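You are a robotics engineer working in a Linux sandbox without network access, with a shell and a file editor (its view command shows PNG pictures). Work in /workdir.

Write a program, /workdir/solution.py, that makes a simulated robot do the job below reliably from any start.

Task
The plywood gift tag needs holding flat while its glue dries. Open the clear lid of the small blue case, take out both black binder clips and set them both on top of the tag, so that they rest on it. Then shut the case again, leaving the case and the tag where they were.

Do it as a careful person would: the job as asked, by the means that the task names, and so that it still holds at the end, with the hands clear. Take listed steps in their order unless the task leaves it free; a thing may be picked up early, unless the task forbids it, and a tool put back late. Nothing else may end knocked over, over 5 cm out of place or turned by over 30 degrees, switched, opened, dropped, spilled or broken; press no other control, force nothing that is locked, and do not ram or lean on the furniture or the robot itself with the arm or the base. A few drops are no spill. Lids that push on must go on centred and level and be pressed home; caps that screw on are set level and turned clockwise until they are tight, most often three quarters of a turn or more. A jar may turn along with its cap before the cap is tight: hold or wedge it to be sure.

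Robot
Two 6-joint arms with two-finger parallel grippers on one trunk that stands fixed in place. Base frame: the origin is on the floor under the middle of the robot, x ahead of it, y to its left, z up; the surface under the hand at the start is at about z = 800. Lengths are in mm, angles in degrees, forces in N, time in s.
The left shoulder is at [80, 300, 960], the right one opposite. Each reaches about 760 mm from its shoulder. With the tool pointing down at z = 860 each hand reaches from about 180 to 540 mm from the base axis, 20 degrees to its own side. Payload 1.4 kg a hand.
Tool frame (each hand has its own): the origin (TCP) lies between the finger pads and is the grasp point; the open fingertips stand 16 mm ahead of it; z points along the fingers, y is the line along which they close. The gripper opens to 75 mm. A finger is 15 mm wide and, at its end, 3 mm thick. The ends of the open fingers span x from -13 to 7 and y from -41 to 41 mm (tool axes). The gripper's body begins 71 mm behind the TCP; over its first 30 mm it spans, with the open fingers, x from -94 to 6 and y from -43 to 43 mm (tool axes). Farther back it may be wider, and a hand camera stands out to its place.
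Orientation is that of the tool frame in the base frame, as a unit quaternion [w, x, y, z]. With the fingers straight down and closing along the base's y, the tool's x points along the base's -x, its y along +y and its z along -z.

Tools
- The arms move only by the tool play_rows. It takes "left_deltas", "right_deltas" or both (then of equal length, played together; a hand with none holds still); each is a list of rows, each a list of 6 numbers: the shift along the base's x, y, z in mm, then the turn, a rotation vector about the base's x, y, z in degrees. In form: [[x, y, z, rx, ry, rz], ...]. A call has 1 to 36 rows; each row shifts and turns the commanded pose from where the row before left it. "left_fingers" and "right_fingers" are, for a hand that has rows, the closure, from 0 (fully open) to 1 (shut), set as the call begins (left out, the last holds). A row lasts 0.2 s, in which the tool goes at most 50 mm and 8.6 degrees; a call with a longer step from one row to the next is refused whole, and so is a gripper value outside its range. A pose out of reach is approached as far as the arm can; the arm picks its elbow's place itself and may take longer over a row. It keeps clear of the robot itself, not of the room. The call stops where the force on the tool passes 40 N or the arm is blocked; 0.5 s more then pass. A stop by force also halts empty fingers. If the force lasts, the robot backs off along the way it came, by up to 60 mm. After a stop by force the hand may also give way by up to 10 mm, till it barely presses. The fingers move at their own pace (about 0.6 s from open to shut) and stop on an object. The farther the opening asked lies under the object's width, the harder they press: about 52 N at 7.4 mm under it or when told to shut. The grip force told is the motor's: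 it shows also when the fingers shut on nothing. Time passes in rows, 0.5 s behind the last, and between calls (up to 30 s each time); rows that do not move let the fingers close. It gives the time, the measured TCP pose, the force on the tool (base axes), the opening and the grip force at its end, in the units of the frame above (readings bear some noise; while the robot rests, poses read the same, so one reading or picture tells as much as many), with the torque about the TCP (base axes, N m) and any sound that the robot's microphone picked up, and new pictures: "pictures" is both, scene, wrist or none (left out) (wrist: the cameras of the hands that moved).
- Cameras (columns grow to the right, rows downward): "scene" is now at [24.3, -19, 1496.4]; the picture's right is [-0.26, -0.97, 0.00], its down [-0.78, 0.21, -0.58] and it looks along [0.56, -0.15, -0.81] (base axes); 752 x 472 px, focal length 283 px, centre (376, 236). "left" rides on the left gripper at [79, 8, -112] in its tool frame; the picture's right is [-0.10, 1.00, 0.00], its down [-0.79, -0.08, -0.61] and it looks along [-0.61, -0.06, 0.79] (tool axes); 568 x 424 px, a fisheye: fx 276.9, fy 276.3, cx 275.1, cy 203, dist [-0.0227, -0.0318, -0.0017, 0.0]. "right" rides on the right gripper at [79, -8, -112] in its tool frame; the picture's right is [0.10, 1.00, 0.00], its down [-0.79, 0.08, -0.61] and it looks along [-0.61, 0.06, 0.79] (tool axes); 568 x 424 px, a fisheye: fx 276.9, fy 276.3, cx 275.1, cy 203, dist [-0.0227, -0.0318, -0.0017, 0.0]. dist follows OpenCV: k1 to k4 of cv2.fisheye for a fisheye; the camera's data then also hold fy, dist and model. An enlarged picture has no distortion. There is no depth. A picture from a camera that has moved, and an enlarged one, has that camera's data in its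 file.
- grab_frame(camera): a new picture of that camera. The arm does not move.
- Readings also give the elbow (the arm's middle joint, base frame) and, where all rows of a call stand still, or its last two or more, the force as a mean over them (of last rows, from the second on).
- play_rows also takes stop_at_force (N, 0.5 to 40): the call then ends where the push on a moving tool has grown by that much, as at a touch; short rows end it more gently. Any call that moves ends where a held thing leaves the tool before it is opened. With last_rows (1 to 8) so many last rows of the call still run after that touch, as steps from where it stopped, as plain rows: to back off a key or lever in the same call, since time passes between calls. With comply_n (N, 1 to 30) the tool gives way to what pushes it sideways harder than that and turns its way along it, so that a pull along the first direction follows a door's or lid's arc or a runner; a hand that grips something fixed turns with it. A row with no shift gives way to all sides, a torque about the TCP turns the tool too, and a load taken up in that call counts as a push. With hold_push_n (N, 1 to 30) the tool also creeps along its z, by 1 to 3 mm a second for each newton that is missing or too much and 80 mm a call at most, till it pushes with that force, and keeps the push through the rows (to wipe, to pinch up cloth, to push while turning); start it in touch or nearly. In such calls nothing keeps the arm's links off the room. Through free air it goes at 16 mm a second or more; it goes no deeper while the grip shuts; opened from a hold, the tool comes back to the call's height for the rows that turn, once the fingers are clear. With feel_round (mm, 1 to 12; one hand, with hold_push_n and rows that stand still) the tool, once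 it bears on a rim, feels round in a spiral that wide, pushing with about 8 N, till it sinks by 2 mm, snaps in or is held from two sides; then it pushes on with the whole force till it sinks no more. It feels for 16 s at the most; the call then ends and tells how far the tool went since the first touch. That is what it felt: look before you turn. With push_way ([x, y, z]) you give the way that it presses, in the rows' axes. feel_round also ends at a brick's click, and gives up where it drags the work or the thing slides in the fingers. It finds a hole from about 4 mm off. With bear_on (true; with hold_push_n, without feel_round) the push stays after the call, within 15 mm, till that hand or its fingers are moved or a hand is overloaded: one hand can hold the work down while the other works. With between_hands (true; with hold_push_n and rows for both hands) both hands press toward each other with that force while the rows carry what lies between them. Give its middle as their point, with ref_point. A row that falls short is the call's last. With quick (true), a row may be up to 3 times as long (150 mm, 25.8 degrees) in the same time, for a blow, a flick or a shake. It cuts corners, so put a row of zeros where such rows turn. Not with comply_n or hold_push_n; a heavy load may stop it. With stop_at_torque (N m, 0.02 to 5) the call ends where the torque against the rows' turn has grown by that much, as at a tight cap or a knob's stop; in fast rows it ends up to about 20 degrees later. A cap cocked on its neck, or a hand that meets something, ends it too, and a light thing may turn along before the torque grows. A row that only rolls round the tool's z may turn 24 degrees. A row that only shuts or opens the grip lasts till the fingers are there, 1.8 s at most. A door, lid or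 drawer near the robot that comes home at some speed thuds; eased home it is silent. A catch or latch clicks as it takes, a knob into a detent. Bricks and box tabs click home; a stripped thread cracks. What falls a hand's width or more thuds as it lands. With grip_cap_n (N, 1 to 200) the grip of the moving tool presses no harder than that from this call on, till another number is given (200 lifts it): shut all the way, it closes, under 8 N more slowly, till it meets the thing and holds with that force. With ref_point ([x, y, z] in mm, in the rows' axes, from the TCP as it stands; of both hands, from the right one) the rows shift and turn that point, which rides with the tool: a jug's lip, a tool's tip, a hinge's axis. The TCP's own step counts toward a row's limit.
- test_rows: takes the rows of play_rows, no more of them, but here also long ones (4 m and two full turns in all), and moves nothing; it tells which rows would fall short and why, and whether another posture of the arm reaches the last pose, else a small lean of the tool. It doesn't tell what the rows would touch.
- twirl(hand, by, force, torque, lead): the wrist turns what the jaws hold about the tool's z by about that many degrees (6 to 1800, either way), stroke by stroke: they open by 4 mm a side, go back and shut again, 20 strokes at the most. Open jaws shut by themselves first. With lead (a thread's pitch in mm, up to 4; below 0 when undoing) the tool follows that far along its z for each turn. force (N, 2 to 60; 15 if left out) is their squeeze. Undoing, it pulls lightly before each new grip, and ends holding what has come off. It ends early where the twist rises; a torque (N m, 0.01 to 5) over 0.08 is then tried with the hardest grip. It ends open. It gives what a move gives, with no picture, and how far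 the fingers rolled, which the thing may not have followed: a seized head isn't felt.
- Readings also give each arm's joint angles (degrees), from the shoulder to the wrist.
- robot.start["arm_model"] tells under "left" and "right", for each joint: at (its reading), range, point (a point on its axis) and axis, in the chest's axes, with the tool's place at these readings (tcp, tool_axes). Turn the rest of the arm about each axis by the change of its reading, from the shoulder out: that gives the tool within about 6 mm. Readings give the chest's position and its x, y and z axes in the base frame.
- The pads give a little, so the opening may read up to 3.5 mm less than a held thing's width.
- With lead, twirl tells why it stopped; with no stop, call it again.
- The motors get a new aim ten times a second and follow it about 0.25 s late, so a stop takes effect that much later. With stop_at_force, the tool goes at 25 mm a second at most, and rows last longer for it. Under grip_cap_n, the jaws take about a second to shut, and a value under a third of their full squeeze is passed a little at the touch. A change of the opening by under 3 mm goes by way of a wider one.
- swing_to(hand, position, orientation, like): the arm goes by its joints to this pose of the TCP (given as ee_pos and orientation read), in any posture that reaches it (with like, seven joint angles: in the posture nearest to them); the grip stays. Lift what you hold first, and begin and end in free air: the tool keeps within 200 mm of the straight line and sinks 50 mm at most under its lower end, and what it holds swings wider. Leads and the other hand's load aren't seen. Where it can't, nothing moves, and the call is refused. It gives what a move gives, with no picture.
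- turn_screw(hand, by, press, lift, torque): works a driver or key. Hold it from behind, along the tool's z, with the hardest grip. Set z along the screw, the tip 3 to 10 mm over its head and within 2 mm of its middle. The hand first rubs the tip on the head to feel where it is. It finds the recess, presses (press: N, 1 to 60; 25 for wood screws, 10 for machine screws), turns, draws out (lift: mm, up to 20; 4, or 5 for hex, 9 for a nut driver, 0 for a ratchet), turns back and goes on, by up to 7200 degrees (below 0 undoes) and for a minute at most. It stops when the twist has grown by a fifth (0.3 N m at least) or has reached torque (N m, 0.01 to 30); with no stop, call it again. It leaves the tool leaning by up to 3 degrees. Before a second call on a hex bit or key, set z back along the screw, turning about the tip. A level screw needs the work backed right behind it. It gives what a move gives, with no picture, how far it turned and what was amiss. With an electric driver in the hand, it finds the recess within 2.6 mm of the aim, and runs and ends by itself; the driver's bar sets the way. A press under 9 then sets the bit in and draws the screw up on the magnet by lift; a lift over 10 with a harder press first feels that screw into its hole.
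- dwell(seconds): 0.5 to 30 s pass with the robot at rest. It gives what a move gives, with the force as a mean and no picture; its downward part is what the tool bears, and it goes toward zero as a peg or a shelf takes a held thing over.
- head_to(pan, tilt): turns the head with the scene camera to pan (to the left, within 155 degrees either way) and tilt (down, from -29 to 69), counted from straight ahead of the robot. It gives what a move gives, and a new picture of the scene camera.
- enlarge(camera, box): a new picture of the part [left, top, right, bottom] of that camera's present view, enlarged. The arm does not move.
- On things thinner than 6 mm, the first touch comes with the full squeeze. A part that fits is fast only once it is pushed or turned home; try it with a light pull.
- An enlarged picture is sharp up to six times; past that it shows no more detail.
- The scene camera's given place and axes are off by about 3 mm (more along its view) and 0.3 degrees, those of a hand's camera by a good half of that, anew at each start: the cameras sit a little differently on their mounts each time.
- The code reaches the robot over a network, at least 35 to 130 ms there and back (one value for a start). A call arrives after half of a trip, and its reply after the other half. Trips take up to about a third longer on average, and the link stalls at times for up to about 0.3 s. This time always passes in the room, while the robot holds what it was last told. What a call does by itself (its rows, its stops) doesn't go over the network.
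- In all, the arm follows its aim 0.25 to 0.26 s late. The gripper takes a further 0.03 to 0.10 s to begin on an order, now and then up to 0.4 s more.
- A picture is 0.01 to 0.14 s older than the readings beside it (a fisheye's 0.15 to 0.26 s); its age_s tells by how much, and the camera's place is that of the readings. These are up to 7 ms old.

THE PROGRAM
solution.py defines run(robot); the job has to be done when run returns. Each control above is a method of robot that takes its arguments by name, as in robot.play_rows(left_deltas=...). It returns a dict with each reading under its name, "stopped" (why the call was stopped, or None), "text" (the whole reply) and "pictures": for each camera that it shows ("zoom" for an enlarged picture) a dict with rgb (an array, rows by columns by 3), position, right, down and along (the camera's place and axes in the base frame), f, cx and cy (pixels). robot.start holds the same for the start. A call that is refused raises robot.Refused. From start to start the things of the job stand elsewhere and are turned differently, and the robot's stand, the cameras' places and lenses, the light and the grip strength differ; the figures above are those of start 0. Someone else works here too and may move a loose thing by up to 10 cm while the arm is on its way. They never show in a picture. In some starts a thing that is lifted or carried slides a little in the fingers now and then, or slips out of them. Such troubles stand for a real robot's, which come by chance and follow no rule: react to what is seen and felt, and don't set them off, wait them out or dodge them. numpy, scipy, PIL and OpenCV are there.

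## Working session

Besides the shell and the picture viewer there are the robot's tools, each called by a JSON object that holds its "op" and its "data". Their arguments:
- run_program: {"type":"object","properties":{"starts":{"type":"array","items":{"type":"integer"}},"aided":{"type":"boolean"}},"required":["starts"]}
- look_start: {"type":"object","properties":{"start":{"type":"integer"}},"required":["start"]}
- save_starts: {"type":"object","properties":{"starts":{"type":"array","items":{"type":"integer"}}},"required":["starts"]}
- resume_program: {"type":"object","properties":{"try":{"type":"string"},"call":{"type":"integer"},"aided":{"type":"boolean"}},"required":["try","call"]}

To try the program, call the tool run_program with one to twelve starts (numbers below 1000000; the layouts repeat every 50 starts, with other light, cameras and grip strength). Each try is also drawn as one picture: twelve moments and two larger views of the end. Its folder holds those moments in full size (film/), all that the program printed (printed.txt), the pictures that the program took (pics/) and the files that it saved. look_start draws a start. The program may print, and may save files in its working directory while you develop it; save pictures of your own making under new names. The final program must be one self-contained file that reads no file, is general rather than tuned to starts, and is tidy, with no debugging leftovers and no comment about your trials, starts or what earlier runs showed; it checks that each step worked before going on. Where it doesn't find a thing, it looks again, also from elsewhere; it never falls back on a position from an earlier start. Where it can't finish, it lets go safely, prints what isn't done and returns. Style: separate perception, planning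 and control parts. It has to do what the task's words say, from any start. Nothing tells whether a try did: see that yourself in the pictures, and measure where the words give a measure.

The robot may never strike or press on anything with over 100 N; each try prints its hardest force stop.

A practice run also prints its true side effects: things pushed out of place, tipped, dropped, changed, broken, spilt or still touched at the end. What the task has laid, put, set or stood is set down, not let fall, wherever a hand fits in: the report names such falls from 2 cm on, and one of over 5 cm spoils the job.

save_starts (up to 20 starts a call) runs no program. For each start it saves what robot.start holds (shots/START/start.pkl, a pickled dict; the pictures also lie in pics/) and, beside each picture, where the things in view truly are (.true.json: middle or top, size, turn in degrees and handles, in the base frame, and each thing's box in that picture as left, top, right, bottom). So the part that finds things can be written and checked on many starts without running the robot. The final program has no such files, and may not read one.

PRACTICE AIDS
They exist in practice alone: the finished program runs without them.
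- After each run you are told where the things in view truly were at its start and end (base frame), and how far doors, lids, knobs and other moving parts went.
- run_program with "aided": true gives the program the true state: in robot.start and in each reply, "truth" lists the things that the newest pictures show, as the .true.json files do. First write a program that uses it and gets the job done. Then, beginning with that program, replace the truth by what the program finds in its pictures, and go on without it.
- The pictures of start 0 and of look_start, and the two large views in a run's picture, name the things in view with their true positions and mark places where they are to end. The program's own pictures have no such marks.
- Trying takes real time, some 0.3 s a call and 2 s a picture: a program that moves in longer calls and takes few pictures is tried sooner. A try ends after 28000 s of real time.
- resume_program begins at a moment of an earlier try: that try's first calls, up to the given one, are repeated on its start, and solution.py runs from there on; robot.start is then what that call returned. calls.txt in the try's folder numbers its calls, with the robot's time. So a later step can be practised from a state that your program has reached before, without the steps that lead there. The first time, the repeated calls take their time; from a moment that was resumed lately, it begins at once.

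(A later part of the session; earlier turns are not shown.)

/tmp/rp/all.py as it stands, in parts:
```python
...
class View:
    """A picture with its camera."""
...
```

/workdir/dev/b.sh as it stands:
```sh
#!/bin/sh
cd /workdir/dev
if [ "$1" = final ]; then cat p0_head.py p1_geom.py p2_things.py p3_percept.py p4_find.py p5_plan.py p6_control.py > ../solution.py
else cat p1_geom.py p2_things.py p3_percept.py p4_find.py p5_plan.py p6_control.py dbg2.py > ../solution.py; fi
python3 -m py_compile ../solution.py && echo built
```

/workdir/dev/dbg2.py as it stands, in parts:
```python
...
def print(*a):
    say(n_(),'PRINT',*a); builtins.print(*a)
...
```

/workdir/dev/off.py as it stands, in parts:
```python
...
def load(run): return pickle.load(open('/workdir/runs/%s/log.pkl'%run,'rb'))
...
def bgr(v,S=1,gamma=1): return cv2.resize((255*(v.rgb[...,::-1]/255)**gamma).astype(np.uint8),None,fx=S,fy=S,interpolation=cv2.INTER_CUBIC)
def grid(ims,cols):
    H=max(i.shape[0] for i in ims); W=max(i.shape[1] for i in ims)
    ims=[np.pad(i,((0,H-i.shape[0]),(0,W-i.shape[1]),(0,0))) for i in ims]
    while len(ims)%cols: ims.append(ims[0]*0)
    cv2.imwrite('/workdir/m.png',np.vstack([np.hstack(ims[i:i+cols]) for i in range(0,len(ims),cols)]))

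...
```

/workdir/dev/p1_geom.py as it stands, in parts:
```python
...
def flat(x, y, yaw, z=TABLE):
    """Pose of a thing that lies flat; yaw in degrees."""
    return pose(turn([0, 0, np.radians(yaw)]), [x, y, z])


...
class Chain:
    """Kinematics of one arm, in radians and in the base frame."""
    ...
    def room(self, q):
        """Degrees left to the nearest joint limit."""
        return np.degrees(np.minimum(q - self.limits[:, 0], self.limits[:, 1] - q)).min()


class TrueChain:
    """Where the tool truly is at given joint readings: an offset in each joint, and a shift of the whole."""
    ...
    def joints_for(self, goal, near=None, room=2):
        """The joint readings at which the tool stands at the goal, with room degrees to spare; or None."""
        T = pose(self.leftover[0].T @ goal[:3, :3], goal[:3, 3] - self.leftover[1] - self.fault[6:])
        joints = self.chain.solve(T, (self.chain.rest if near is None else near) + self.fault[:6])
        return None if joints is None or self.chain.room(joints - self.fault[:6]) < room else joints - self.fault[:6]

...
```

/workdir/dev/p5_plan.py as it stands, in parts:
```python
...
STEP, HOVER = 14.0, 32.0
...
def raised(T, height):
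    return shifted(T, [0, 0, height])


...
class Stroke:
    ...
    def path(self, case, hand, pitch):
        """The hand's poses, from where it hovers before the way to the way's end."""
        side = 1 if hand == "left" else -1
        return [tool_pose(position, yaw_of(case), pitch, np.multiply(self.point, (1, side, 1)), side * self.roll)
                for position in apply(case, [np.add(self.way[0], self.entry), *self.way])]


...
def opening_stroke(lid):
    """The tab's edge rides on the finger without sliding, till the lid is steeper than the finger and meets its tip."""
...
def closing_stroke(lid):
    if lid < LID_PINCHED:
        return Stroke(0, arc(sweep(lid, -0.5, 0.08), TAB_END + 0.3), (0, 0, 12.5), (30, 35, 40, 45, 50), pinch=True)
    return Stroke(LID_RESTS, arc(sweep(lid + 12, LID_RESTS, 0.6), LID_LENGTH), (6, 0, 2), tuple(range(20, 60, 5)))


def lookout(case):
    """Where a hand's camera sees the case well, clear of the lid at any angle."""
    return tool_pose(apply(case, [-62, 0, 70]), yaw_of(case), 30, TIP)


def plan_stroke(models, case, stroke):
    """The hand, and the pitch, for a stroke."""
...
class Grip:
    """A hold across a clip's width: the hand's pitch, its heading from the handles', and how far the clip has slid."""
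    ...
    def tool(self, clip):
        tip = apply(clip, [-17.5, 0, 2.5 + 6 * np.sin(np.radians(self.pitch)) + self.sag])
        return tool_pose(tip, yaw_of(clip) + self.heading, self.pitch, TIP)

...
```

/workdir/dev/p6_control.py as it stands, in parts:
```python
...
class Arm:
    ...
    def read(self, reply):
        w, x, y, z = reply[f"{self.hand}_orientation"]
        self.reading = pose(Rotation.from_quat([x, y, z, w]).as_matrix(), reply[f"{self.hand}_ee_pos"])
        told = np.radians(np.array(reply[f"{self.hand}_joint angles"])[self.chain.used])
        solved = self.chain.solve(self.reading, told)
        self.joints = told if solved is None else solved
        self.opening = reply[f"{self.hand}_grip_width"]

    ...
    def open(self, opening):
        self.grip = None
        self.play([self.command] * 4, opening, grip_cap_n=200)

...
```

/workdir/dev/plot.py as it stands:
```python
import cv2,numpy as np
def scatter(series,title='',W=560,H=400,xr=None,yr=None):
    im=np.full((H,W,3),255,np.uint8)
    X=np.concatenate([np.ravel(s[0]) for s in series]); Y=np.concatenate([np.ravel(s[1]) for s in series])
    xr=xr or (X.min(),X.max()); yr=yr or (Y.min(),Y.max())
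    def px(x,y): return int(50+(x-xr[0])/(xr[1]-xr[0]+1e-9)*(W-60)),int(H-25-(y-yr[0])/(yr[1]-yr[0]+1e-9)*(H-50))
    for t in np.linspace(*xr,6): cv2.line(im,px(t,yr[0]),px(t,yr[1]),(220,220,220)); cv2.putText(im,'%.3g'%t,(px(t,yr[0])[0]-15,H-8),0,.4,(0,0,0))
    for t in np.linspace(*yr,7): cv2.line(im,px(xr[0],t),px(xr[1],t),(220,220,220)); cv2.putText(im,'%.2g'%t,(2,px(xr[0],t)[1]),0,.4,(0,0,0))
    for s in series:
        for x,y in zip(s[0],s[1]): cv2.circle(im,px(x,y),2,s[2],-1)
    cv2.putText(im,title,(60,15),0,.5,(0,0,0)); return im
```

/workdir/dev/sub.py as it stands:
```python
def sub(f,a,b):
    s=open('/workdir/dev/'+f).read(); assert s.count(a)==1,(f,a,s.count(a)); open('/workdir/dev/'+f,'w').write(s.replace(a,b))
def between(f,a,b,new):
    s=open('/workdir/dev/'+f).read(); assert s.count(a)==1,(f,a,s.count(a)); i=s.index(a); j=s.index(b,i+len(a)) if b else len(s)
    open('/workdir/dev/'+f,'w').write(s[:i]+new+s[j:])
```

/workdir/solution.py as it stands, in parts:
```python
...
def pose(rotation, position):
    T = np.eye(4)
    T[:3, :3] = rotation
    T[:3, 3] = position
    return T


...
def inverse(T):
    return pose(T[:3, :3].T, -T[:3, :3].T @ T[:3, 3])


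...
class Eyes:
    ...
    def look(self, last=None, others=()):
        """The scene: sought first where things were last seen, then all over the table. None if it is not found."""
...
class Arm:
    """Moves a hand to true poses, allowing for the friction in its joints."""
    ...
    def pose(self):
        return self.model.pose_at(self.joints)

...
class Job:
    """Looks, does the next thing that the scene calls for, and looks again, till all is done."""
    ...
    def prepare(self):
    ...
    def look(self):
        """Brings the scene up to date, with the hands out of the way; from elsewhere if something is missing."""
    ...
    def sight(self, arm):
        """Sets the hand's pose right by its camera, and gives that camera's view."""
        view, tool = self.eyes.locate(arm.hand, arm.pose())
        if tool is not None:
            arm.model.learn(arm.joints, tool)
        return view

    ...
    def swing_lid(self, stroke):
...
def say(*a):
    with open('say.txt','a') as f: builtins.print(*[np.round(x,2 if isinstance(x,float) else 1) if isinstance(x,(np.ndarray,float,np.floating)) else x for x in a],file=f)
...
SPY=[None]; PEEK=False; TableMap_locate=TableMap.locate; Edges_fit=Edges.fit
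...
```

```bash
cd /workdir/dev; cat off.py; cat t37.py; cat t32.py; cat > t38.py <<'E'
exec(open('off.py').read())
st=pickle.load(open('../shots/0/start.pkl','rb')); models={h:TrueChain(Chain(st,h)) for h in ('left','right')}
m=models['left']
for cx in (435,485,535):
  for cy in (50,100,150):
    case=flat(cx,cy,0); s='%d %d'%(cx,cy)
    for k in (opening_stroke(0),closing_stroke(103),closing_stroke(72)):
        h,p=plan_stroke(models,case,k); path=k.path(case,h,p); path+=[raised(path[-1],HOVER)]
        e=[np.degrees(models[h].joints_for(T,None,0)[2]) for T in path]
        s+=' | %s%d elbow %.0f..%.0f (lift %.0f)'%(h[0],p,min(e[:-1]),max(e),e[-1])
    print(s, 'lookout %.0f'%np.degrees(m.joints_for(lookout(case))[2]))
print('left hand, elbow for clip at x,y by pitch/yaw')
for x,y in ((535,50),(535,25),(485,25),(590,53),(582,125),(547,241),(440,-151),(479,-23)):
    for yaw in (0,-30,-60,30):
        r=[]
        for p in (0,10,20,30,35,45):
            q=m.joints_for(Grip('left',p,0).tool(flat(x,y,yaw)),None,0); r.append('  -' if q is None else '%3.0f'%np.degrees(q[2]))
        print(x,y,yaw,' '.join(r))
E
python3 t38.py
```

```text
# offline helpers
for f in ('p1_geom','p2_things','p3_percept','p4_find','p5_plan'): exec(open('/workdir/dev/'+f+'.py').read())
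import pickle,sys,glob,json,time
np.set_printoptions(precision=1,suppress=True,linewidth=200)
def load(run): return pickle.load(open('/workdir/runs/%s/log.pkl'%run,'rb'))
def reading(r,h):
    w,x,y,z=r[h+'_orientation']; return pose(Rotation.from_quat([x,y,z,w]).as_matrix(),r[h+'_ee_pos'])
def draw(im,v,pts,col=(0,255,0),S=1,closed=False):
    p=((v.project(pts)+0.5)*S-0.5)*16; cv2.polylines(im,[p.astype(np.int32)],closed,col,1,cv2.LINE_AA,shift=4)
def bgr(v,S=1,gamma=1): return cv2.resize((255*(v.rgb[...,::-1]/255)**gamma).astype(np.uint8),None,fx=S,fy=S,interpolation=cv2.INTER_CUBIC)
def grid(ims,cols):
    H=max(i.shape[0] for i in ims); W=max(i.shape[1] for i in ims)
    ims=[np.pad(i,((0,H-i.shape[0]),(0,W-i.shape[1]),(0,0))) for i in ims]
    while len(ims)%cols: ims.append(ims[0]*0)
    cv2.imwrite('/workdir/m.png',np.vstack([np.hstack(ims[i:i+cols]) for i in range(0,len(ims),cols)]))

def wire(im,v,fr,T,col=(0,255,0),S=1):
    P=apply(T,fr.points); vis=((v.pose[:3,3]-P)*(fr.normals@T[:3,:3].T)).sum(1)>0
    for p in v.project(P[vis]): cv2.circle(im,tuple((((p+.5)*S-.5)*16).astype(int)),10,col,-1,cv2.LINE_AA,4)
exec(open('off.py').read())
from plot import scatter
D=[]
for d in sorted(sum([glob.glob('../runs/%s_*'%a) for a in sys.argv[1:]],[])):
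    notes=pickle.load(open(d+'/notes.pkl','rb')); last=None
    for kind,i,k in notes:
        if kind=='play': last=k
        if kind=='follow' and last is not None and len(last['commands'])>3:
            c=np.degrees(last['commands']); v=np.abs(np.diff(c[-4:],axis=0))[:,:4]
            miss=k['goal'][:3,3]-k['pose'][:3,3]
            D.append((np.degrees(last['joints'][2]),np.linalg.norm(miss),miss[2],np.median(v[:,1]),np.median(v[:,2]),len(c)))
D=np.array(D); fast=D[:,3]>1.2
grid([scatter([(D[~fast,0],D[~fast,1],(255,0,0)),(D[fast,0],D[fast,1],(0,0,255))],'miss against elbow (red: fast shoulder at the end)',yr=(0,12),W=800,H=500),
      scatter([(D[:,3],D[:,1],(255,0,0))],'miss against shoulder speed',yr=(0,12),W=800,H=500)],2)
for a,b in ((0,35),(35,45),(45,55),(55,70),(70,90),(90,130)):
    m=(D[:,0]>=a)&(D[:,0]<b); print(a,b,m.sum(),'rms %.1f max %.1f'%(np.sqrt((D[m,1]**2).mean()),D[m,1].max()) if m.any() else '')
exec(open('off.py').read())
np.set_printoptions(precision=1,suppress=True,linewidth=220,floatmode='fixed',sign=' ')
run,h,a,b=sys.argv[1:5]
log=load(run); c=np.array(log[0][2][h+'_ee_pos'])
for i,(n,k,r) in enumerate(log):
    if n=='play_rows' and h+'_deltas' in k: c=c+np.array(k[h+'_deltas'])[:,:3].sum(0)
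    if int(a)<=i<=int(b) and h+'_ee_pos' in r:
        print(i,n[:5],'t%.1f'%r['time'],np.array(r[h+'_ee_pos']),'c-p',c-r[h+'_ee_pos'],np.array(r[h+'_joint angles'])[[0,1,3,4,5,6]],np.array(r[h+'_force']), np.array(k[h+'_deltas'])[:,2].round(1) if h+'_deltas' in k and len(k[h+'_deltas'])<11 else '')
435 50 | l60 elbow 107..131 (lift 103) | l25 elbow 36..75 (lift 68) | l30 elbow 76..112 (lift 108) lookout 108
435 100 | l60 elbow 117..143 (lift 113) | l20 elbow 39..77 (lift 70) | l30 elbow 86..121 (lift 117) lookout 118
435 150 | l60 elbow 125..154 (lift 122) | l20 elbow 52..85 (lift 79) | l30 elbow 93..128 (lift 124) lookout 125
485 50 | l60 elbow 96..126 (lift 93) | l35 elbow 35..75 (lift 68) | l30 elbow 60..101 (lift 98) lookout 98
485 100 | l60 elbow 106..137 (lift 103) | l30 elbow 37..77 (lift 70) | l30 elbow 71..110 (lift 107) lookout 107
485 150 | l60 elbow 114..147 (lift 111) | l25 elbow 32..77 (lift 70) | l30 elbow 79..117 (lift 114) lookout 115
535 50 | l60 elbow 83..119 (lift 79) | l45 elbow 35..75 (lift 69) | l35 elbow 49..95 (lift 92) lookout 86
535 100 | l60 elbow 93..129 (lift 90) | l40 elbow 36..77 (lift 70) | l30 elbow 50..98 (lift 94) lookout 95
535 150 | l60 elbow 102..138 (lift 98) | l40 elbow 50..84 (lift 79) | l30 elbow 61..105 (lift 101) lookout 102
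left hand, elbow for clip at x,y by pitch/yaw
535 50 0   -  30  62  80  87 100
535 50 -30   -  33  66  85  93 107
535 50 -60   -  29  60  78  85  98
535 50 30   -   -  46  60  65  74
535 25 0   -   -  54  74  82  95
535 25 -30   -   -  60  81  89 104
535 25 -60   -   -  54  74  82  95
535 25 30   -   -  32  50  56  65
485 25 0   -  56  75  89  95 107
485 25 -30   -  58  79  96 103 116
485 25 -60   -  56  76  91  98 110
485 25 30  34  51  62  70  74  79
590 53 0   -   -   -  59  69  85
590 53 -30   -   -  30  65  75  91
590 53 -60   -   -   -  52  63  79
590 53 30   -   -   -   -  37  54
582 125 0   -   -  56  78  86 100
582 125 -30   -   -  58  79  88 102
582 125 -60   -   -  47  67  74  86
582 125 30   -   -  42  61  68  79
547 241 0  36  66  85 101 108 120
547 241 -30  38  65  83  98 104 116
547 241 -60  45  62  74  84  88  96
547 241 30  41  64  80  93  99 109
440 -151 0   -   -   -  27  43  60
440 -151 -30   -   -   -  58  69  86
440 -151 -60   -   -   -  61  72  89
440 -151 30   -   -   -   -   -   -
479 -23 0   -  38  62  78  85  97
479 -23 -30   -  41  69  88  96 109
479 -23 -60   -  40  67  85  92 105
479 -23 30   -  27  44  53  57  62
```

```bash
cd /workdir/dev; cat > e.py <<'E'
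exec(open('sub.py').read())
between('p1_geom.py','    def room(self, q):','\n\nclass TrueChain','''    def room(self, q):
        """Degrees left to the nearest joint limit; less with the elbow near straight, where the arm sways."""
        spare = np.degrees(np.minimum(q - self.limits[:, 0], self.limits[:, 1] - q)).min()
        return min(spare, (np.degrees(q[2]) - 28) / 2.5)
''')
E
python3 e.py; python3 t38.py | head -9; timeout 550 python3 t35.py 1
```

```text
435 50 | l60 elbow 107..131 (lift 103) | l30 elbow 52..82 (lift 76) | l30 elbow 76..112 (lift 108) lookout 108
435 100 | l60 elbow 117..143 (lift 113) | l25 elbow 54..85 (lift 78) | l30 elbow 86..121 (lift 117) lookout 118
435 150 | l60 elbow 125..154 (lift 122) | l20 elbow 52..85 (lift 79) | l30 elbow 93..128 (lift 124) lookout 125
485 50 | l60 elbow 96..126 (lift 93) | l40 elbow 52..82 (lift 77) | l30 elbow 60..101 (lift 98) lookout 98
485 100 | l60 elbow 106..137 (lift 103) | l35 elbow 53..85 (lift 79) | l30 elbow 71..110 (lift 107) lookout 107
485 150 | l60 elbow 114..147 (lift 111) | l30 elbow 51..85 (lift 78) | l30 elbow 79..117 (lift 114) lookout 115
535 50 | l60 elbow 83..119 (lift 79) | l50 elbow 52..83 (lift 78) | l40 elbow 61..101 (lift 98) lookout 86
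535 100 | l60 elbow 93..129 (lift 90) | l45 elbow 53..85 (lift 79) | l35 elbow 63..104 (lift 101) lookout 95
535 150 | l60 elbow 102..138 (lift 98) | l45 elbow 63..92 (lift 87) | l30 elbow 61..105 (lift 101) lookout 102
 0 [438 100] [ 443 -176] l60... | r20/0 r3 s7 d23.. | l20/0 r7 R.. | r20/0 r9 s7 d18.. l25... l30... t9
 1 [538 100] [ 460 -156] l60... | l20/0 r3 R.. | r20/0 r9 s7 d23.. | l20/0 r7 R.. | r20/0 r9 s7 d18.. l45... l35... t13
 2 [538 150] [ 452 -107] l60... | l20/0 r3 R.. | r20/0 r9 s7 d23.. | l20/0 r7 R.. | r25/0 r9 s7 d16.. l45... l30... t13
 3 [438 100] [479 -23] l60... | l20/0 r3 R.. | l35/0 r9 s6 d30.. | l25/0 r5 s7 d14.. l25... l30... t12
 4 [538 150] [ 531 -106] l60... | l20/0 r3 R.. | r30/0 r9 s7 d23.. | l20/0 r7 R.. | r30/0 r9 s7 d16.. l45... l30... t15
 5 [538  50] [472 -72] l60... | l25/0 r2 s7 d25.. | l20/0 r7 s7 d17.. l50... l40... t7
 6 [538 100] [416 -90] l60... | l20/0 r3 R.. | r20/0 r9 s7 d23.. | l20/0 r7 s7 d18.. l45... l35... t9
 7 [488  50] [ 511 -111] l60... | r20/0 r3 s7 d23.. | l20/0 r7 R.. | r20/0 r9 s7 d18.. l40... l30... t10
 8 [538 150] [485 -19] l60... | l20/0 r3 s5 d27.. | l20/0 r7 s6 d18.. l45... l30... t5
 9 [488  50] [ 440 -151] l60... | r20/0 r3 s7 d28.. | l20/0 r7 R.. | r20/0 r9 s7 d22.. l40... l30... t10
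10 [538  50] [ 582 -125] l60... | r30/0 r1 s7 d29.. | l25/0 r5 R.. | r20/0 r9 s8 d15.. l55... l40... t11
11 [438 100] [ 444 -195] l60... | r20/0 r3 s7 d23.. | l20/0 r7 R.. | r20/0 r9 s7 d18.. l25... l30... t10
12 [438 100] [ 354 -186] l60... | r20/0 r3 s7 d23.. | l25/0 r5 s7 d16.. l25... l30... t5
13 [538 150] [504  -4] l60... | l20/0 r3 R.. | l30/0 r9 s7 d23.. | l25/0 r5 s7 d27.. l45... l30... t10
14 [538 100] [ 472 -119] l60... | l20/0 r3 R.. | r20/0 r9 s7 d23.. | l25/0 r5 s4 d21.. l45... l35... t9
15 [488  50] [ 465 -182] l60... | r20/0 r3 s7 d23.. | l25/0 r5 R.. | r20/0 r9 s7 d17.. l45... l30... t10
16 [438 150] [ 413 -173] l60... | l20/0 r3 R.. | r20/0 r9 s7 d23.. | l20/0 r7 R.. | r20/0 r9 s7 d25.. l20... l30... t12
17 [488  50] [ 496 -114] l60... | r20/0 r3 s7 d23.. | l20/0 r7 R.. | r20/0 r9 s7 d18.. l45... l30... t10
18 [538 100] [ 470 -125] l60... | l20/0 r3 R.. | r25/0 r9 s7 d23.. | l25/0 r5 s6 d17.. l45... l35... t9
19 [538 100] [590 -53] l60... | l20/0 r3 R.. | r35/0 r9 s4 d27.. | l20/0 r7 R.. | r25/0 r9 s7 d17.. l45... l35... t34
20 [438 100] [364 -92] l60... | l20/0 r3 s7 d23.. | l25/0 r5 s7 d25.. l25... l30... t5
21 [538 100] [573 -59] l60... | l20/0 r3 R.. | r30/0 r9 s6 d31.. | l20/0 r7 R.. | r25/0 r9 s9 d15.. l45... l35... t15
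22 [488 100] [523 -26] l60... | l20/0 r3 R.. | l25/0 r9 s6 d29.(6) | l25/0 r5 s7 d23.. l35... l30... t11
23 [538  50] [ 547 -241] l60... | r30/0 r1 s6 d31.. | l25/0 r5 R.. | r20/0 r9 s8 d16.. l50... l40... t11
24 [538  50] [ 482 -211] l60... | r30/0 r1 s6 d29.. | l25/0 r5 R.. | r20/0 r9 s9 d17.. l50... l40... t12
25 [488 150] [361 -66] l60... | l20/0 r3 s7 d23.. | l20/0 r7 s7 d17.. l35... l30... t5
26 [488 150] [394 -70] l60... | l20/0 r3 s7 d23.. | l20/0 r7 s7 d18.. l35... l30... t5
27 [438 100] [367 -69] l60... | l20/0 r3 s7 d23.. | l20/0 r7 s7 d25.. l25... l30... t5
28 [488 100] [ 454 -189] l60... | l20/0 r3 R.. | r20/0 r9 s7 d23.. | l20/0 r7 R.. | r20/0 r9 s7 d18.. l35... l30... t12
29 [488 150] [ 392 -101] l60... | l20/0 r3 s7 d23.. | l20/0 r7 s7 d16.. l35... l30... t5
30 [538 150] [ 537 -167] l60... | l20/0 r3 R.. | r25/0 r9 s6 d29.. | l25/0 r5 R.. | r25/0 r9 s9 d14.. l45... l30... t14
31 [438 150] [376 -15] l60... | l20/0 r3 s7 d23.. | l20/0 r7 s7 d17.. l25... l30... t5
32 [488 100] [452 -32] l60... | l20/0 r3 s6 d29.. | l20/0 r7 s9 d14.. l35... l30... t5
33 [488 100] [ 544 -174] l60... | l20/0 r3 R.. | r20/0 r9 s5 d27.. | l25/0 r5 R.. | r20/0 r9 s6 d18.. l40... l30... t13
34 [438 100] [490 -46] l60... | r20/0 r3 s7 d23.. | l20/0 r7 s7 d16.. l25... l30... t6
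```

```bash
cd /workdir; grep -n -B12 -A6 -E "thud" runs/020_start5/say.txt runs/020_start8/say.txt runs/020_start13/say.txt | cut -c1-220 | sed 's/runs.020_//' | grep -v -E "locate|find_clips|fit_tag"
```

```text
start5/say.txt-84-#87 t182 examine 0.8s case [535.5  49.4 800.    0.4] lid 68.5 tag [470.4 -72.4 800.   14. ] clips ['[447.2 -84.6 803.  -76.1]', '[492.2 -75.5 803.   -0.4]']
start5/say.txt-85-#87 t182 stroke ('left', 35) 0 -> 0 pinch
start5/say.txt-86-   #88 t189 follow left 27 to [ 465.5   48.9  883.9 -179.6] miss [1.  0.8 1.2] rot [-0.  -0.1  0.1] F [1.8 0.3 0.5] w 48.2
start5/say.txt-88-     hand fit case [535.5  49.4 800.    0.4] -> [535.8  49.7 800.    0.7] 0.67
start5/say.txt-89-   #90 t194 follow left 17 to [ 538.1   49.7  965.8 -179.3] miss [-0.4  0.2  0.2] rot [ 0.1  0.1 -0.3] F [-7.4  3.9 -2.8] w 48.2
start5/say.txt-91-   #92 t196 follow left 8 to [ 538.1   49.7  933.8 -179.3] miss [0.8 0.6 0.1] rot [ 0.  -0.1  0.1] F [ 5.  -2.3  1.1] w 48.2
start5/say.txt-92-   #92 t196 settled miss [0.8 0.6 0.1]
start5/say.txt-93-   #93 t200 hold 31.5
start5/say.txt:94:  #95 heard: thud
start5/say.txt-95-   #95 t209 follow left 39 to [ 475.1   49.   840.4 -179.3] miss [-2.9  1.9 -4.6] rot [ 0.1  0.5 -0.3] F [ 1.2 -0.7  4.5] w 31.8
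start5/say.txt-96-   #101 t216 settled miss [-3.6  2.8 -3.4]
start5/say.txt-97-   #103 t220 follow left 6 to [ 468.8   53.4  862.7 -179.9] miss [0.1 0.1 2.5] rot [-0.2 -0.1 -0.2] F [ 0.7  0.1 -2.6] w 47.8
start5/say.txt-98-   #104 t226 follow left 28 to [ 360.  380.  900. -180.] miss [-0.3  0.1  0.6] rot [-0.3 -0.2 -0.2] F [ 3.4 -0.6  0.4] w 47.8
--
start8/say.txt-83-#74 t151 examine 0.8s case [532.5 146.8 800.    0.7] lid 72.2 tag [482.5 -22.  800.  -22.6] clips ['[504.1 -34.3 803.   -1.5]', '[468.7  -5.1 803.   -3.5]']
start8/say.txt-84-#74 t151 stroke ('left', 30) 0 -> 0 pinch
start8/say.txt-85-   #75 t157 follow left 21 to [ 462.5  146.   883.9 -179.3] miss [ 0.5 -0.1  1. ] rot [ 0.1 -0.2  0.2] F [-2.1  0.6  1.5] w 48.2
start8/say.txt-87-     hand fit case [532.5 146.8 800.    0.7] -> [532.8 147.1 800.    1.1] 0.66
start8/say.txt-88-   #77 t162 follow left 17 to [ 542.2  147.3  968.6 -178.9] miss [-1.5  0.1 -0.5] rot [-0.1  0.3 -0.1] F [-12.    3.4  -3.8] w 48.2
start8/say.txt-90-   #79 t164 follow left 8 to [ 542.2  147.3  936.6 -178.9] miss [-0.  -0.  -0.4] rot [-0.1  0.3  0. ] F [ 4.4 -2.6  1.5] w 48.2
start8/say.txt-91-   #79 t164 settled miss [-0.  -0.  -0.4]
start8/say.txt-92-   #80 t168 hold 31.6
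start8/say.txt:93:  #81 heard: thud
start8/say.txt-94-   #82 t177 follow left 40 to [ 473.1  146.   841.  -178.9] miss [-4.6  0.9 -5.3] rot [ 0.4  1.  -0.1] F [1.6 0.  4. ] w 31.8
start8/say.txt-95-   #88 t184 settled miss [-5.1  1.6 -4. ]
start8/say.txt-96-   #90 t188 follow left 6 to [ 477.   145.3  875.6 -178.4] miss [-0.6  0.   1.1] rot [-0.1 -0.  -0.1] F [ 1.6  0.  -2.2] w 47.7
start8/say.txt-97-   #91 t193 follow left 21 to [360. 380. 900. 180.] miss [-1.4  0.5 -0.9] rot [0.  0.3 0. ] F [ 1.8 -0.1 -1. ] w 47.7
--
start13/say.txt-83-#68 t144 examine 0.8s case [537.6 151.4 800.    0.5] lid 71.2 tag [ 505.6   -2.5  800.  -173.8] clips ['[534.3  -6.4 803.  -63.4]', '[492.9 -12.6 803.  -23.1]']
start13/say.txt-84-#68 t144 stroke ('left', 30) 0 -> 0 pinch
start13/say.txt-85-   #69 t150 follow left 21 to [ 467.6  150.7  883.9 -179.5] miss [ 0.3 -0.1  0.7] rot [-0.2 -0.3 -0.2] F [ 4.3 -1.7  2.2] w 47.8
start13/say.txt-87-     hand fit case [537.6 151.4 800.    0.5] -> [537.8 151.7 800.    0.9] 0.68
start13/say.txt-88-   #71 t154 follow left 17 to [ 545.5  151.8  968.  -179.1] miss [-0.6  0.2 -1.5] rot [-0.4 -0.1  0. ] F [-1.8  0.1 -0.1] w 47.8
start13/say.txt-90-   #73 t157 follow left 8 to [ 545.5  151.8  936.  -179.1] miss [-0.1  0.3 -2.3] rot [-0.3 -0.2  0.1] F [ 5.3 -2.4  1.9] w 47.8
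start13/say.txt-91-   #75 t160 settled miss [-0.2 -0.7  0.4]
start13/say.txt-92-   #76 t163 hold 31.6
start13/say.txt:93:  #78 heard: thud
start13/say.txt-94-   #78 t172 follow left 40 to [ 478.   150.7  841.  -179.1] miss [-2.6  1.3 -3.5] rot [ 0.2  0.3 -0.2] F [ 0.5 -0.7  2.9] w 31.8
start13/say.txt-95-   #84 t180 settled miss [-2.7  1.2 -2.8]
start13/say.txt-96-   #86 t183 follow left 6 to [ 480.   149.4  874.9 -179. ] miss [-0.1  0.4  1.5] rot [-0.2 -0.5 -0.1] F [ 0.4  1.  -3.3] w 47.8
start13/say.txt-97-   #87 t188 follow left 21 to [360. 380. 900. 180.] miss [ 0.2  1.3 -1.1] rot [-0.  -0.4 -0. ] F [3.3 0.3 0.7] w 47.8
```

```bash
cd /workdir/dev; cat > lidtest.py <<'E'

# ---- lid-only test
def tr_(tag):
    r=SPY[0].grab_frame(camera='scene')
    for t in r['truth']:
        if t['name']=='clip case': say('   TRUTH',tag,t.get('centre'),t.get('yaw'),{k:v for k,v in t.items() if k not in('name','centre','yaw','box','size')})
_clasp=Arm.clasp
def clasp(self,w,f):
    tr_('before'); _clasp(self,w,f); tr_('pinched'); SPY[0].enlarge(camera=self.hand,box=[205,110,345,240])
Arm.clasp=clasp
_lg=Job.let_go
def lg(self,arm,o):
    if arm.opening<34: tr_('down'); SPY[0].enlarge(camera=arm.hand,box=[205,110,345,240]); self.sight(arm); say('   true tool in case',(inverse(self.scene.case)@arm.pose())[:3,3])
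    _lg(self,arm,o); tr_('free')
Job.let_go=lg
def do(self):
    self.prepare(); self.look(); self.swing_lid(opening_stroke(0))
    for _ in range(3):
        self.look()
        if self.scene.lid<5: break
        self.swing_lid(closing_stroke(self.scene.lid))
Job.do=do
E
./b.sh; cat lidtest.py >> ../solution.py; python3 - <<'E'
import pickle
log=pickle.load(open('/workdir/runs/020_start8/log.pkl','rb'))
print(log[0][2]['truth'])
E
```

```text
built
[{'name': 'clip case lid', 'centre': [534.0, 150.0, 831.0], 'handles': [[484.0, 150.0, 831.0]], 'moves': 'turns', 'axis': [0.0, 1.0, 0.0], 'pivot': [581.0, 150.0, 831.0], 'now': -0.0, 'shut_open': [0.0, 120.0]}, {'name': 'binder clip', 'centre': [535.0, 175.0, 811.0], 'size': [32.0, 53.0, 17.0], 'yaw': -85.0, 'tilt': 0, 'foot_top_z': [802.0, 819.0]}, {'name': 'plywood gift tag', 'centre': [485.0, -19.0, 801.0], 'size': [84.0, 48.0, 3.0], 'yaw': 158.0, 'tilt': 0, 'foot_top_z': [800.0, 803.0]}, {'name': 'binder clip', 'centre': [535.0, 125.0, 811.0], 'size': [32.0, 53.0, 17.0], 'yaw': -85.0, 'tilt': 0, 'foot_top_z': [802.0, 819.0]}, {'name': 'clip case', 'centre': [535.0, 150.0, 815.0], 'size': [120.0, 90.0, 30.0], 'yaw': -90.0, 'tilt': 0, 'foot_top_z': [800.0, 830.0]}, {'name': 'grey ink pad lid', 'centre': [679.0, -422.0, 820.0], 'size': [75.0, 105.0, 13.0], 'yaw': 2.0, 'tilt': 0, 'foot_top_z': [813.0, 826.0]}, {'name': 'grey ink pad', 'centre': [679.0, -422.0, 814.0], 'size': [74.0, 104.0, 18.0], 'yaw': 2.0, 'tilt': 0, 'foot_top_z': [805.0, 823.0]}, {'name': 'stamps drawer', 'centre': [598.0, 415.0, 618.0], 'handles': [[381.0, 415.0, 632.0]], 'moves': 'slides', 'axis': [-1.0, 0.0, 0.0], 'now': 0.0, 'shut_open': [0.0, 340.0]}, {'name': 'embosser crank', 'centre': [757.0, 375.0, 870.0], 'handles': [[740.0, 375.0, 854.0]], 'moves':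 'turns', 'axis': [1.0, 0.0, 0.0], 'pivot': [900.0, 375.0, 912.0], 'now': 0.0, 'shut_open': [0.0, 360.0]}, {'name': 'masking tape strip', 'centre': [792.0, -274.0, 813.0], 'size': [24.0, 49.0, 6.0], 'yaw': -90.0, 'tilt': 0, 'foot_top_z': [810.0, 816.0]}, {'name': 'background stamp', 'centre': [820.0, -413.0, 817.0], 'size': [112.0, 147.0, 6.0], 'yaw': -89.0, 'tilt': 1, 'foot_top_z': [813.0, 821.0]}, {'name': 'inks drawer', 'centre': [598.0, 415.0, 514.0], 'handles': [[381.0, 415.0, 528.0]], 'moves': 'slides', 'axis': [-1.0, 0.0, 0.0], 'now': 0.0, 'shut_open': [0.0, 340.0]}, {'name': 'card panel', 'centre': [817.0, -166.0, 810.0], 'corners': [[889.0, -219.0, 810.0], [887.0, -110.0, 810.0], [746.0, -113.0, 810.0], [748.0, -222.0, 810.0]], 'top_z': 810.0, 'own_corners': [[746.0, -113.0, 810.0], [748.0, -222.0, 810.0], [889.0, -219.0, 810.0], [887.0, -110.0, 810.0]], 'lies_open': 1.0}]
```

{"op": "run_program", "data": {"starts": [8,5], "aided": true}}

```text
start 8: the program ran to its end; ended at 126 s after 69 calls; force stops 0; side effects: none; picture: runs/021_start8/film.png
truly, at the start (base frame, mm): clip case lid middle [534.0, 150.0, 831.0], turned to -0.0 degrees (shut 0.0, open 120.0); binder clip middle [535.0, 175.0, 811.0], turned -85.0 degrees; plywood gift tag middle [485.0, -19.0, 801.0], turned 158.0 degrees; binder clip middle [535.0, 125.0, 811.0], turned -85.0 degrees; clip case middle [535.0, 150.0, 815.0], turned -90.0 degrees; grey ink pad lid middle [679.0, -422.0, 820.0], turned 2.0 degrees; grey ink pad middle [679.0, -422.0, 814.0], turned 2.0 degrees; stamps drawer middle [598.0, 415.0, 618.0], slid to 0.0 (shut 0.0, open 340.0); embosser crank middle [757.0, 375.0, 870.0], turned to 0.0 degrees (shut 0.0, open 360.0);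 masking tape strip middle [792.0, -274.0, 813.0], turned -90.0 degrees; background stamp middle [820.0, -413.0, 817.0], turned -89.0 degrees; inks drawer middle [598.0, 415.0, 514.0], slid to 0.0 (shut 0.0, open 340.0); card panel middle [817.0, -166.0, 810.0], its own corners [[746.0, -113.0, 810.0], [748.0, -222.0, 810.0], [889.0, -219.0, 810.0], [887.0, -110.0, 810.0]], 100% lying open
truly, at the end (base frame, mm): clip case lid middle [537.0, 148.0, 831.0], turned to -0.0 degrees (shut 0.0, open 120.0); binder clip middle [538.0, 173.0, 811.0], turned -83.0 degrees; plywood gift tag middle [485.0, -19.0, 801.0], turned 158.0 degrees; binder clip middle [539.0, 123.0, 811.0], turned -84.0 degrees; clip case middle [538.0, 148.0, 815.0], turned -89.0 degrees; grey ink pad lid middle [679.0, -422.0, 820.0], turned 2.0 degrees; grey ink pad middle [679.0, -422.0, 814.0], turned 2.0 degrees; stamps drawer middle [598.0, 415.0, 618.0], slid to 0.0 (shut 0.0, open 340.0); embosser crank middle [757.0, 375.0, 870.0], turned to 0.0 degrees (shut 0.0, open 360.0)
truly, parts that move: clip case lid turns from 0 (shut) to 120 (open) degrees: -0 at the start, -0 to 105.1 on the way, -0 at the end; stamps drawer slides from 0 (shut) to 340 (open) mm: 0 at the start, 0 to 0 on the way, 0 at the end; embosser crank turns from 0 (shut) to 360 (open) degrees: 0 at the start, 0 to 0 on the way, 0 at the end; inks drawer slides from 0 (shut) to 340 (open) mm: 0 at the start, 0 to 0 on the way, 0 at the end; embossing folder leaf turns from 0 (shut) to 112 (open) degrees: -0 at the start, -0 to -0 on the way, -0 at the end; embosser platform slides from 0 (shut) to 252 (open) mm: 0 at the start, 0 to 0 on the way, 0 at the end
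Done: both clips rest on the tag and the case is shut.

start 5: the program ran to its end; ended at 136 s after 70 calls; force stops 0; side effects: none; picture: runs/021_start5/film.png
truly, at the start (base frame, mm): clip case lid middle [534.0, 50.0, 831.0], turned to -0.0 degrees (shut 0.0, open 120.0); binder clip middle [535.0, 75.0, 811.0], turned -85.0 degrees; plywood gift tag middle [472.0, -72.0, 801.0], turned -166.0 degrees; binder clip middle [535.0, 25.0, 811.0], turned -85.0 degrees; clip case middle [535.0, 50.0, 815.0], turned -90.0 degrees; stamps drawer middle [598.0, 315.0, 618.0], slid to 0.0 (shut 0.0, open 340.0); embosser crank middle [757.0, 275.0, 870.0], turned to 0.0 degrees (shut 0.0, open 360.0); grey ink pad lid middle [679.0, -522.0, 820.0], turned 2.0 degrees; grey ink pad middle [679.0, -522.0, 814.0], turned 2.0 degrees; masking tape strip middle [792.0, -374.0, 813.0], turned -90.0 degrees; inks drawer middle [598.0, 315.0, 514.0], slid to 0.0 (shut 0.0, open 340.0); card panel middle [817.0, -266.0, 810.0], its own corners [[746.0, -213.0, 810.0], [748.0, -322.0, 810.0], [889.0, -319.0, 810.0], [887.0, -210.0, 810.0]], 100% lying open
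truly, at the end (base frame, mm): clip case lid middle [538.0, 51.0, 831.0], turned to -0.0 degrees (shut 0.0, open 120.0); binder clip middle [538.0, 75.0, 811.0], turned -83.0 degrees; plywood gift tag middle [472.0, -72.0, 801.0], turned -166.0 degrees; binder clip middle [540.0, 26.0, 811.0], turned -84.0 degrees; grey ink pad lid middle [679.0, -522.0, 820.0], turned 2.0 degrees; grey ink pad middle [679.0, -522.0, 814.0], turned 2.0 degrees; stamps drawer middle [598.0, 315.0, 618.0], slid to 0.0 (shut 0.0, open 340.0); clip case middle [540.0, 51.0, 815.0], turned -89.0 degrees; embosser crank middle [757.0, 275.0, 870.0], turned to 0.0 degrees (shut 0.0, open 360.0); masking tape strip middle [792.0, -374.0, 813.0], turned -90.0 degrees
truly, parts that move: clip case lid turns from 0 (shut) to 120 (open) degrees: -0 at the start, -0 to 105.3 on the way, -0 at the end; stamps drawer slides from 0 (shut) to 340 (open) mm: 0 at the start, 0 to 0 on the way, 0 at the end; embosser crank turns from 0 (shut) to 360 (open) degrees: 0 at the start, 0 to 0 on the way, 0 at the end; inks drawer slides from 0 (shut) to 340 (open) mm: 0 at the start, 0 to 0 on the way, 0 at the end; embossing folder leaf turns from 0 (shut) to 112 (open) degrees: -0 at the start, -0 to -0 on the way, -0 at the end; embosser platform slides from 0 (shut) to 252 (open) mm: 0 at the start, 0 to 0 on the way, 0 at the end
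Done: both clips rest on the tag and the case is shut.
```

```bash
cd /workdir; for s in 8 5; do echo == $s; grep -v -E "locate|find_clips|fit_tag|mount" runs/021_start$s/say.txt | tail -19 | cut -c1-170; done; cd dev; cat > t39.py <<'E'
exec(open('off.py').read())
ims=[]
for run in sys.argv[1:]:
    for n,k,r in load(run):
        if n=='enlarge' and k['box']==[205,110,345,240]: ims.append(cv2.resize(bgr(View(r['pictures']['zoom']),1,0.6),(420,390)))
        if n=='grab_frame' and k['camera']=='scene': print(run,[t['now'] for t in r['truth'] if t['name']=='clip case lid'])
grid(ims,4)
E
python3 t39.py 021_start8 021_start5
```

```text
== 8
#42 t80 stroke ('left', 30) 0 -> 0 pinch
   #43 t86 follow left 21 to [ 462.6  147.4  883.9 -179.9] miss [ 1.9 -0.7  1.5] rot [-0.  -0.2  0.2] F [-1.  -0.5  2.2] w 48.0
     hand fit case [532.6 147.5 800.    0.1] -> [532.4 147.7 800.    0.2] 0.66
   #45 t90 follow left 17 to [ 538.5  147.7  967.5 -179.8] miss [-0.4  0.8  0.4] rot [-0.   0.3 -0.1] F [-5.2  0.2 -0.7] w 48.0
   #47 t94 follow left 8 to [ 538.5  147.7  935.5 -179.8] miss [ 1.  -0.6  1.2] rot [0.2 0.1 0. ] F [ 4.  -1.4  1.9] w 48.0
   #49 t96 settled miss [-0.8 -0.5 -0.1]
   TRUTH before [535.0, 150.0, 815.0] -90.0 {'tilt': 0, 'foot_top_z': [800.0, 830.0]}
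   #51 t100 hold 31.6
   TRUTH pinched [536.0, 150.0, 815.0] -90.0 {'tilt': 0, 'foot_top_z': [800.0, 830.0]}
   #55 t109 follow left 39 to [ 472.6  147.4  841.  -179.8] miss [-2.7 -0.6 -3.6] rot [ 0.3  0.6 -0.3] F [-0.9  0.8  3.4] w 31.8
   #61 t116 settled miss [-3.3  1.  -2.9]
   TRUTH down [537.0, 152.0, 815.0] -90.0 {'tilt': 0, 'foot_top_z': [800.0, 830.0]}
   true tool in case [-54.5   1.9  45.2]
   #66 t121 follow left 6 to [ 477.6  150.5  876.8 -179.2] miss [-1.  -1.   0.3] rot [-0.1  0.2 -0.1] F [ 0.9  0.  -2.8] w 47.7
   TRUTH free [538.0, 148.0, 815.0] -89.0 {'tilt': 0, 'foot_top_z': [800.0, 830.0]}
   #68 t126 follow left 21 to [ 360.  380.  900. -180.] miss [-0.4 -0.2  0.6] rot [0.  0.2 0.1] F [3.7 0.4 0.2] w 47.7
#69 t126 examine 0.7s case [535.1 145.3 800.    1.2] lid 0.0 tag [482.3 -22.  800.  -22.4] clips ['[537.6 121.6 802.    7.1]', '[536.3 170.9 802.    7.4]']
#69 t126 PRINT Done: both clips rest on the tag and the case is shut.
#69 t126 END
== 5
   #43 t93 follow left 27 to [ 465.5   49.7  883.9 -179.8] miss [ 1.6 -1.5 -0.4] rot [-0.2 -0.2 -0.1] F [0.  0.  0.4] w 48.0
     hand fit case [535.5  49.9 800.    0.2] -> [535.2  50.1 800.    0.3] 0.68
   #45 t97 follow left 16 to [ 536.7   50.1  965.2 -179.7] miss [-1.3  1.4  0.9] rot [ 0.2  0.1 -0. ] F [-6.9  3.7 -2.6] w 48.0
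   #47 t101 follow left 8 to [ 536.7   50.1  933.2 -179.7] miss [ 0.  -1.1  1.9] rot [-0.4 -0.1 -0. ] F [-0.3 -0.9  1.1] w 48.0
   #50 t104 settled miss [-0.7  0.4  1.1]
   TRUTH before [536.0, 50.0, 815.0] -90.0 {'tilt': 0, 'foot_top_z': [800.0, 830.0]}
   #52 t108 hold 31.7
   TRUTH pinched [537.0, 51.0, 815.0] -89.0 {'tilt': 0, 'foot_top_z': [800.0, 830.0]}
  #55 heard: thud
   #56 t117 follow left 39 to [ 473.7   49.8  839.7 -179.7] miss [-1.7  0.6 -3.6] rot [ 0.1  0.6 -0.1] F [ 0.2 -0.1  3.9] w 31.8
   #62 t125 settled miss [-2.8  1.6 -2.7]
   TRUTH down [538.0, 51.0, 815.0] -89.0 {'tilt': 0, 'foot_top_z': [800.0, 830.0]}
   true tool in case [-56.6   0.9  42.9]
   #67 t129 follow left 6 to [469.4  56.4 864.3 179.7] miss [ 0.3 -0.8  1.9] rot [-0.2 -0.3  0.2] F [ 0.2 -0.2 -1.5] w 47.8
   TRUTH free [540.0, 51.0, 815.0] -89.0 {'tilt': 0, 'foot_top_z': [800.0, 830.0]}
   #69 t136 follow left 27 to [360. 380. 900. 180.] miss [ 0.7  0.1 -0.8] rot [-0.1 -0.2  0.2] F [ 1.4 -1.1 -0.3] w 47.8
#70 t136 examine 0.7s case [538.7  50.9 800.    1.3] lid 0.0 tag [470.4 -72.2 800.   14. ] clips ['[540.3  25.3 802.    4.5]', '[539.6  75.4 802.    6.2]']
#70 t136 PRINT Done: both clips rest on the tag and the case is shut.
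#70 t136 END
021_start8 [105.1]
021_start8 [69.4]
021_start8 [69.4]
021_start8 [69.0]
021_start8 [-0.0]
021_start8 [-0.0]
021_start5 [104.9]
021_start5 [67.6]
021_start5 [67.5]
021_start5 [67.5]
021_start5 [-0.0]
021_start5 [-0.0]
```

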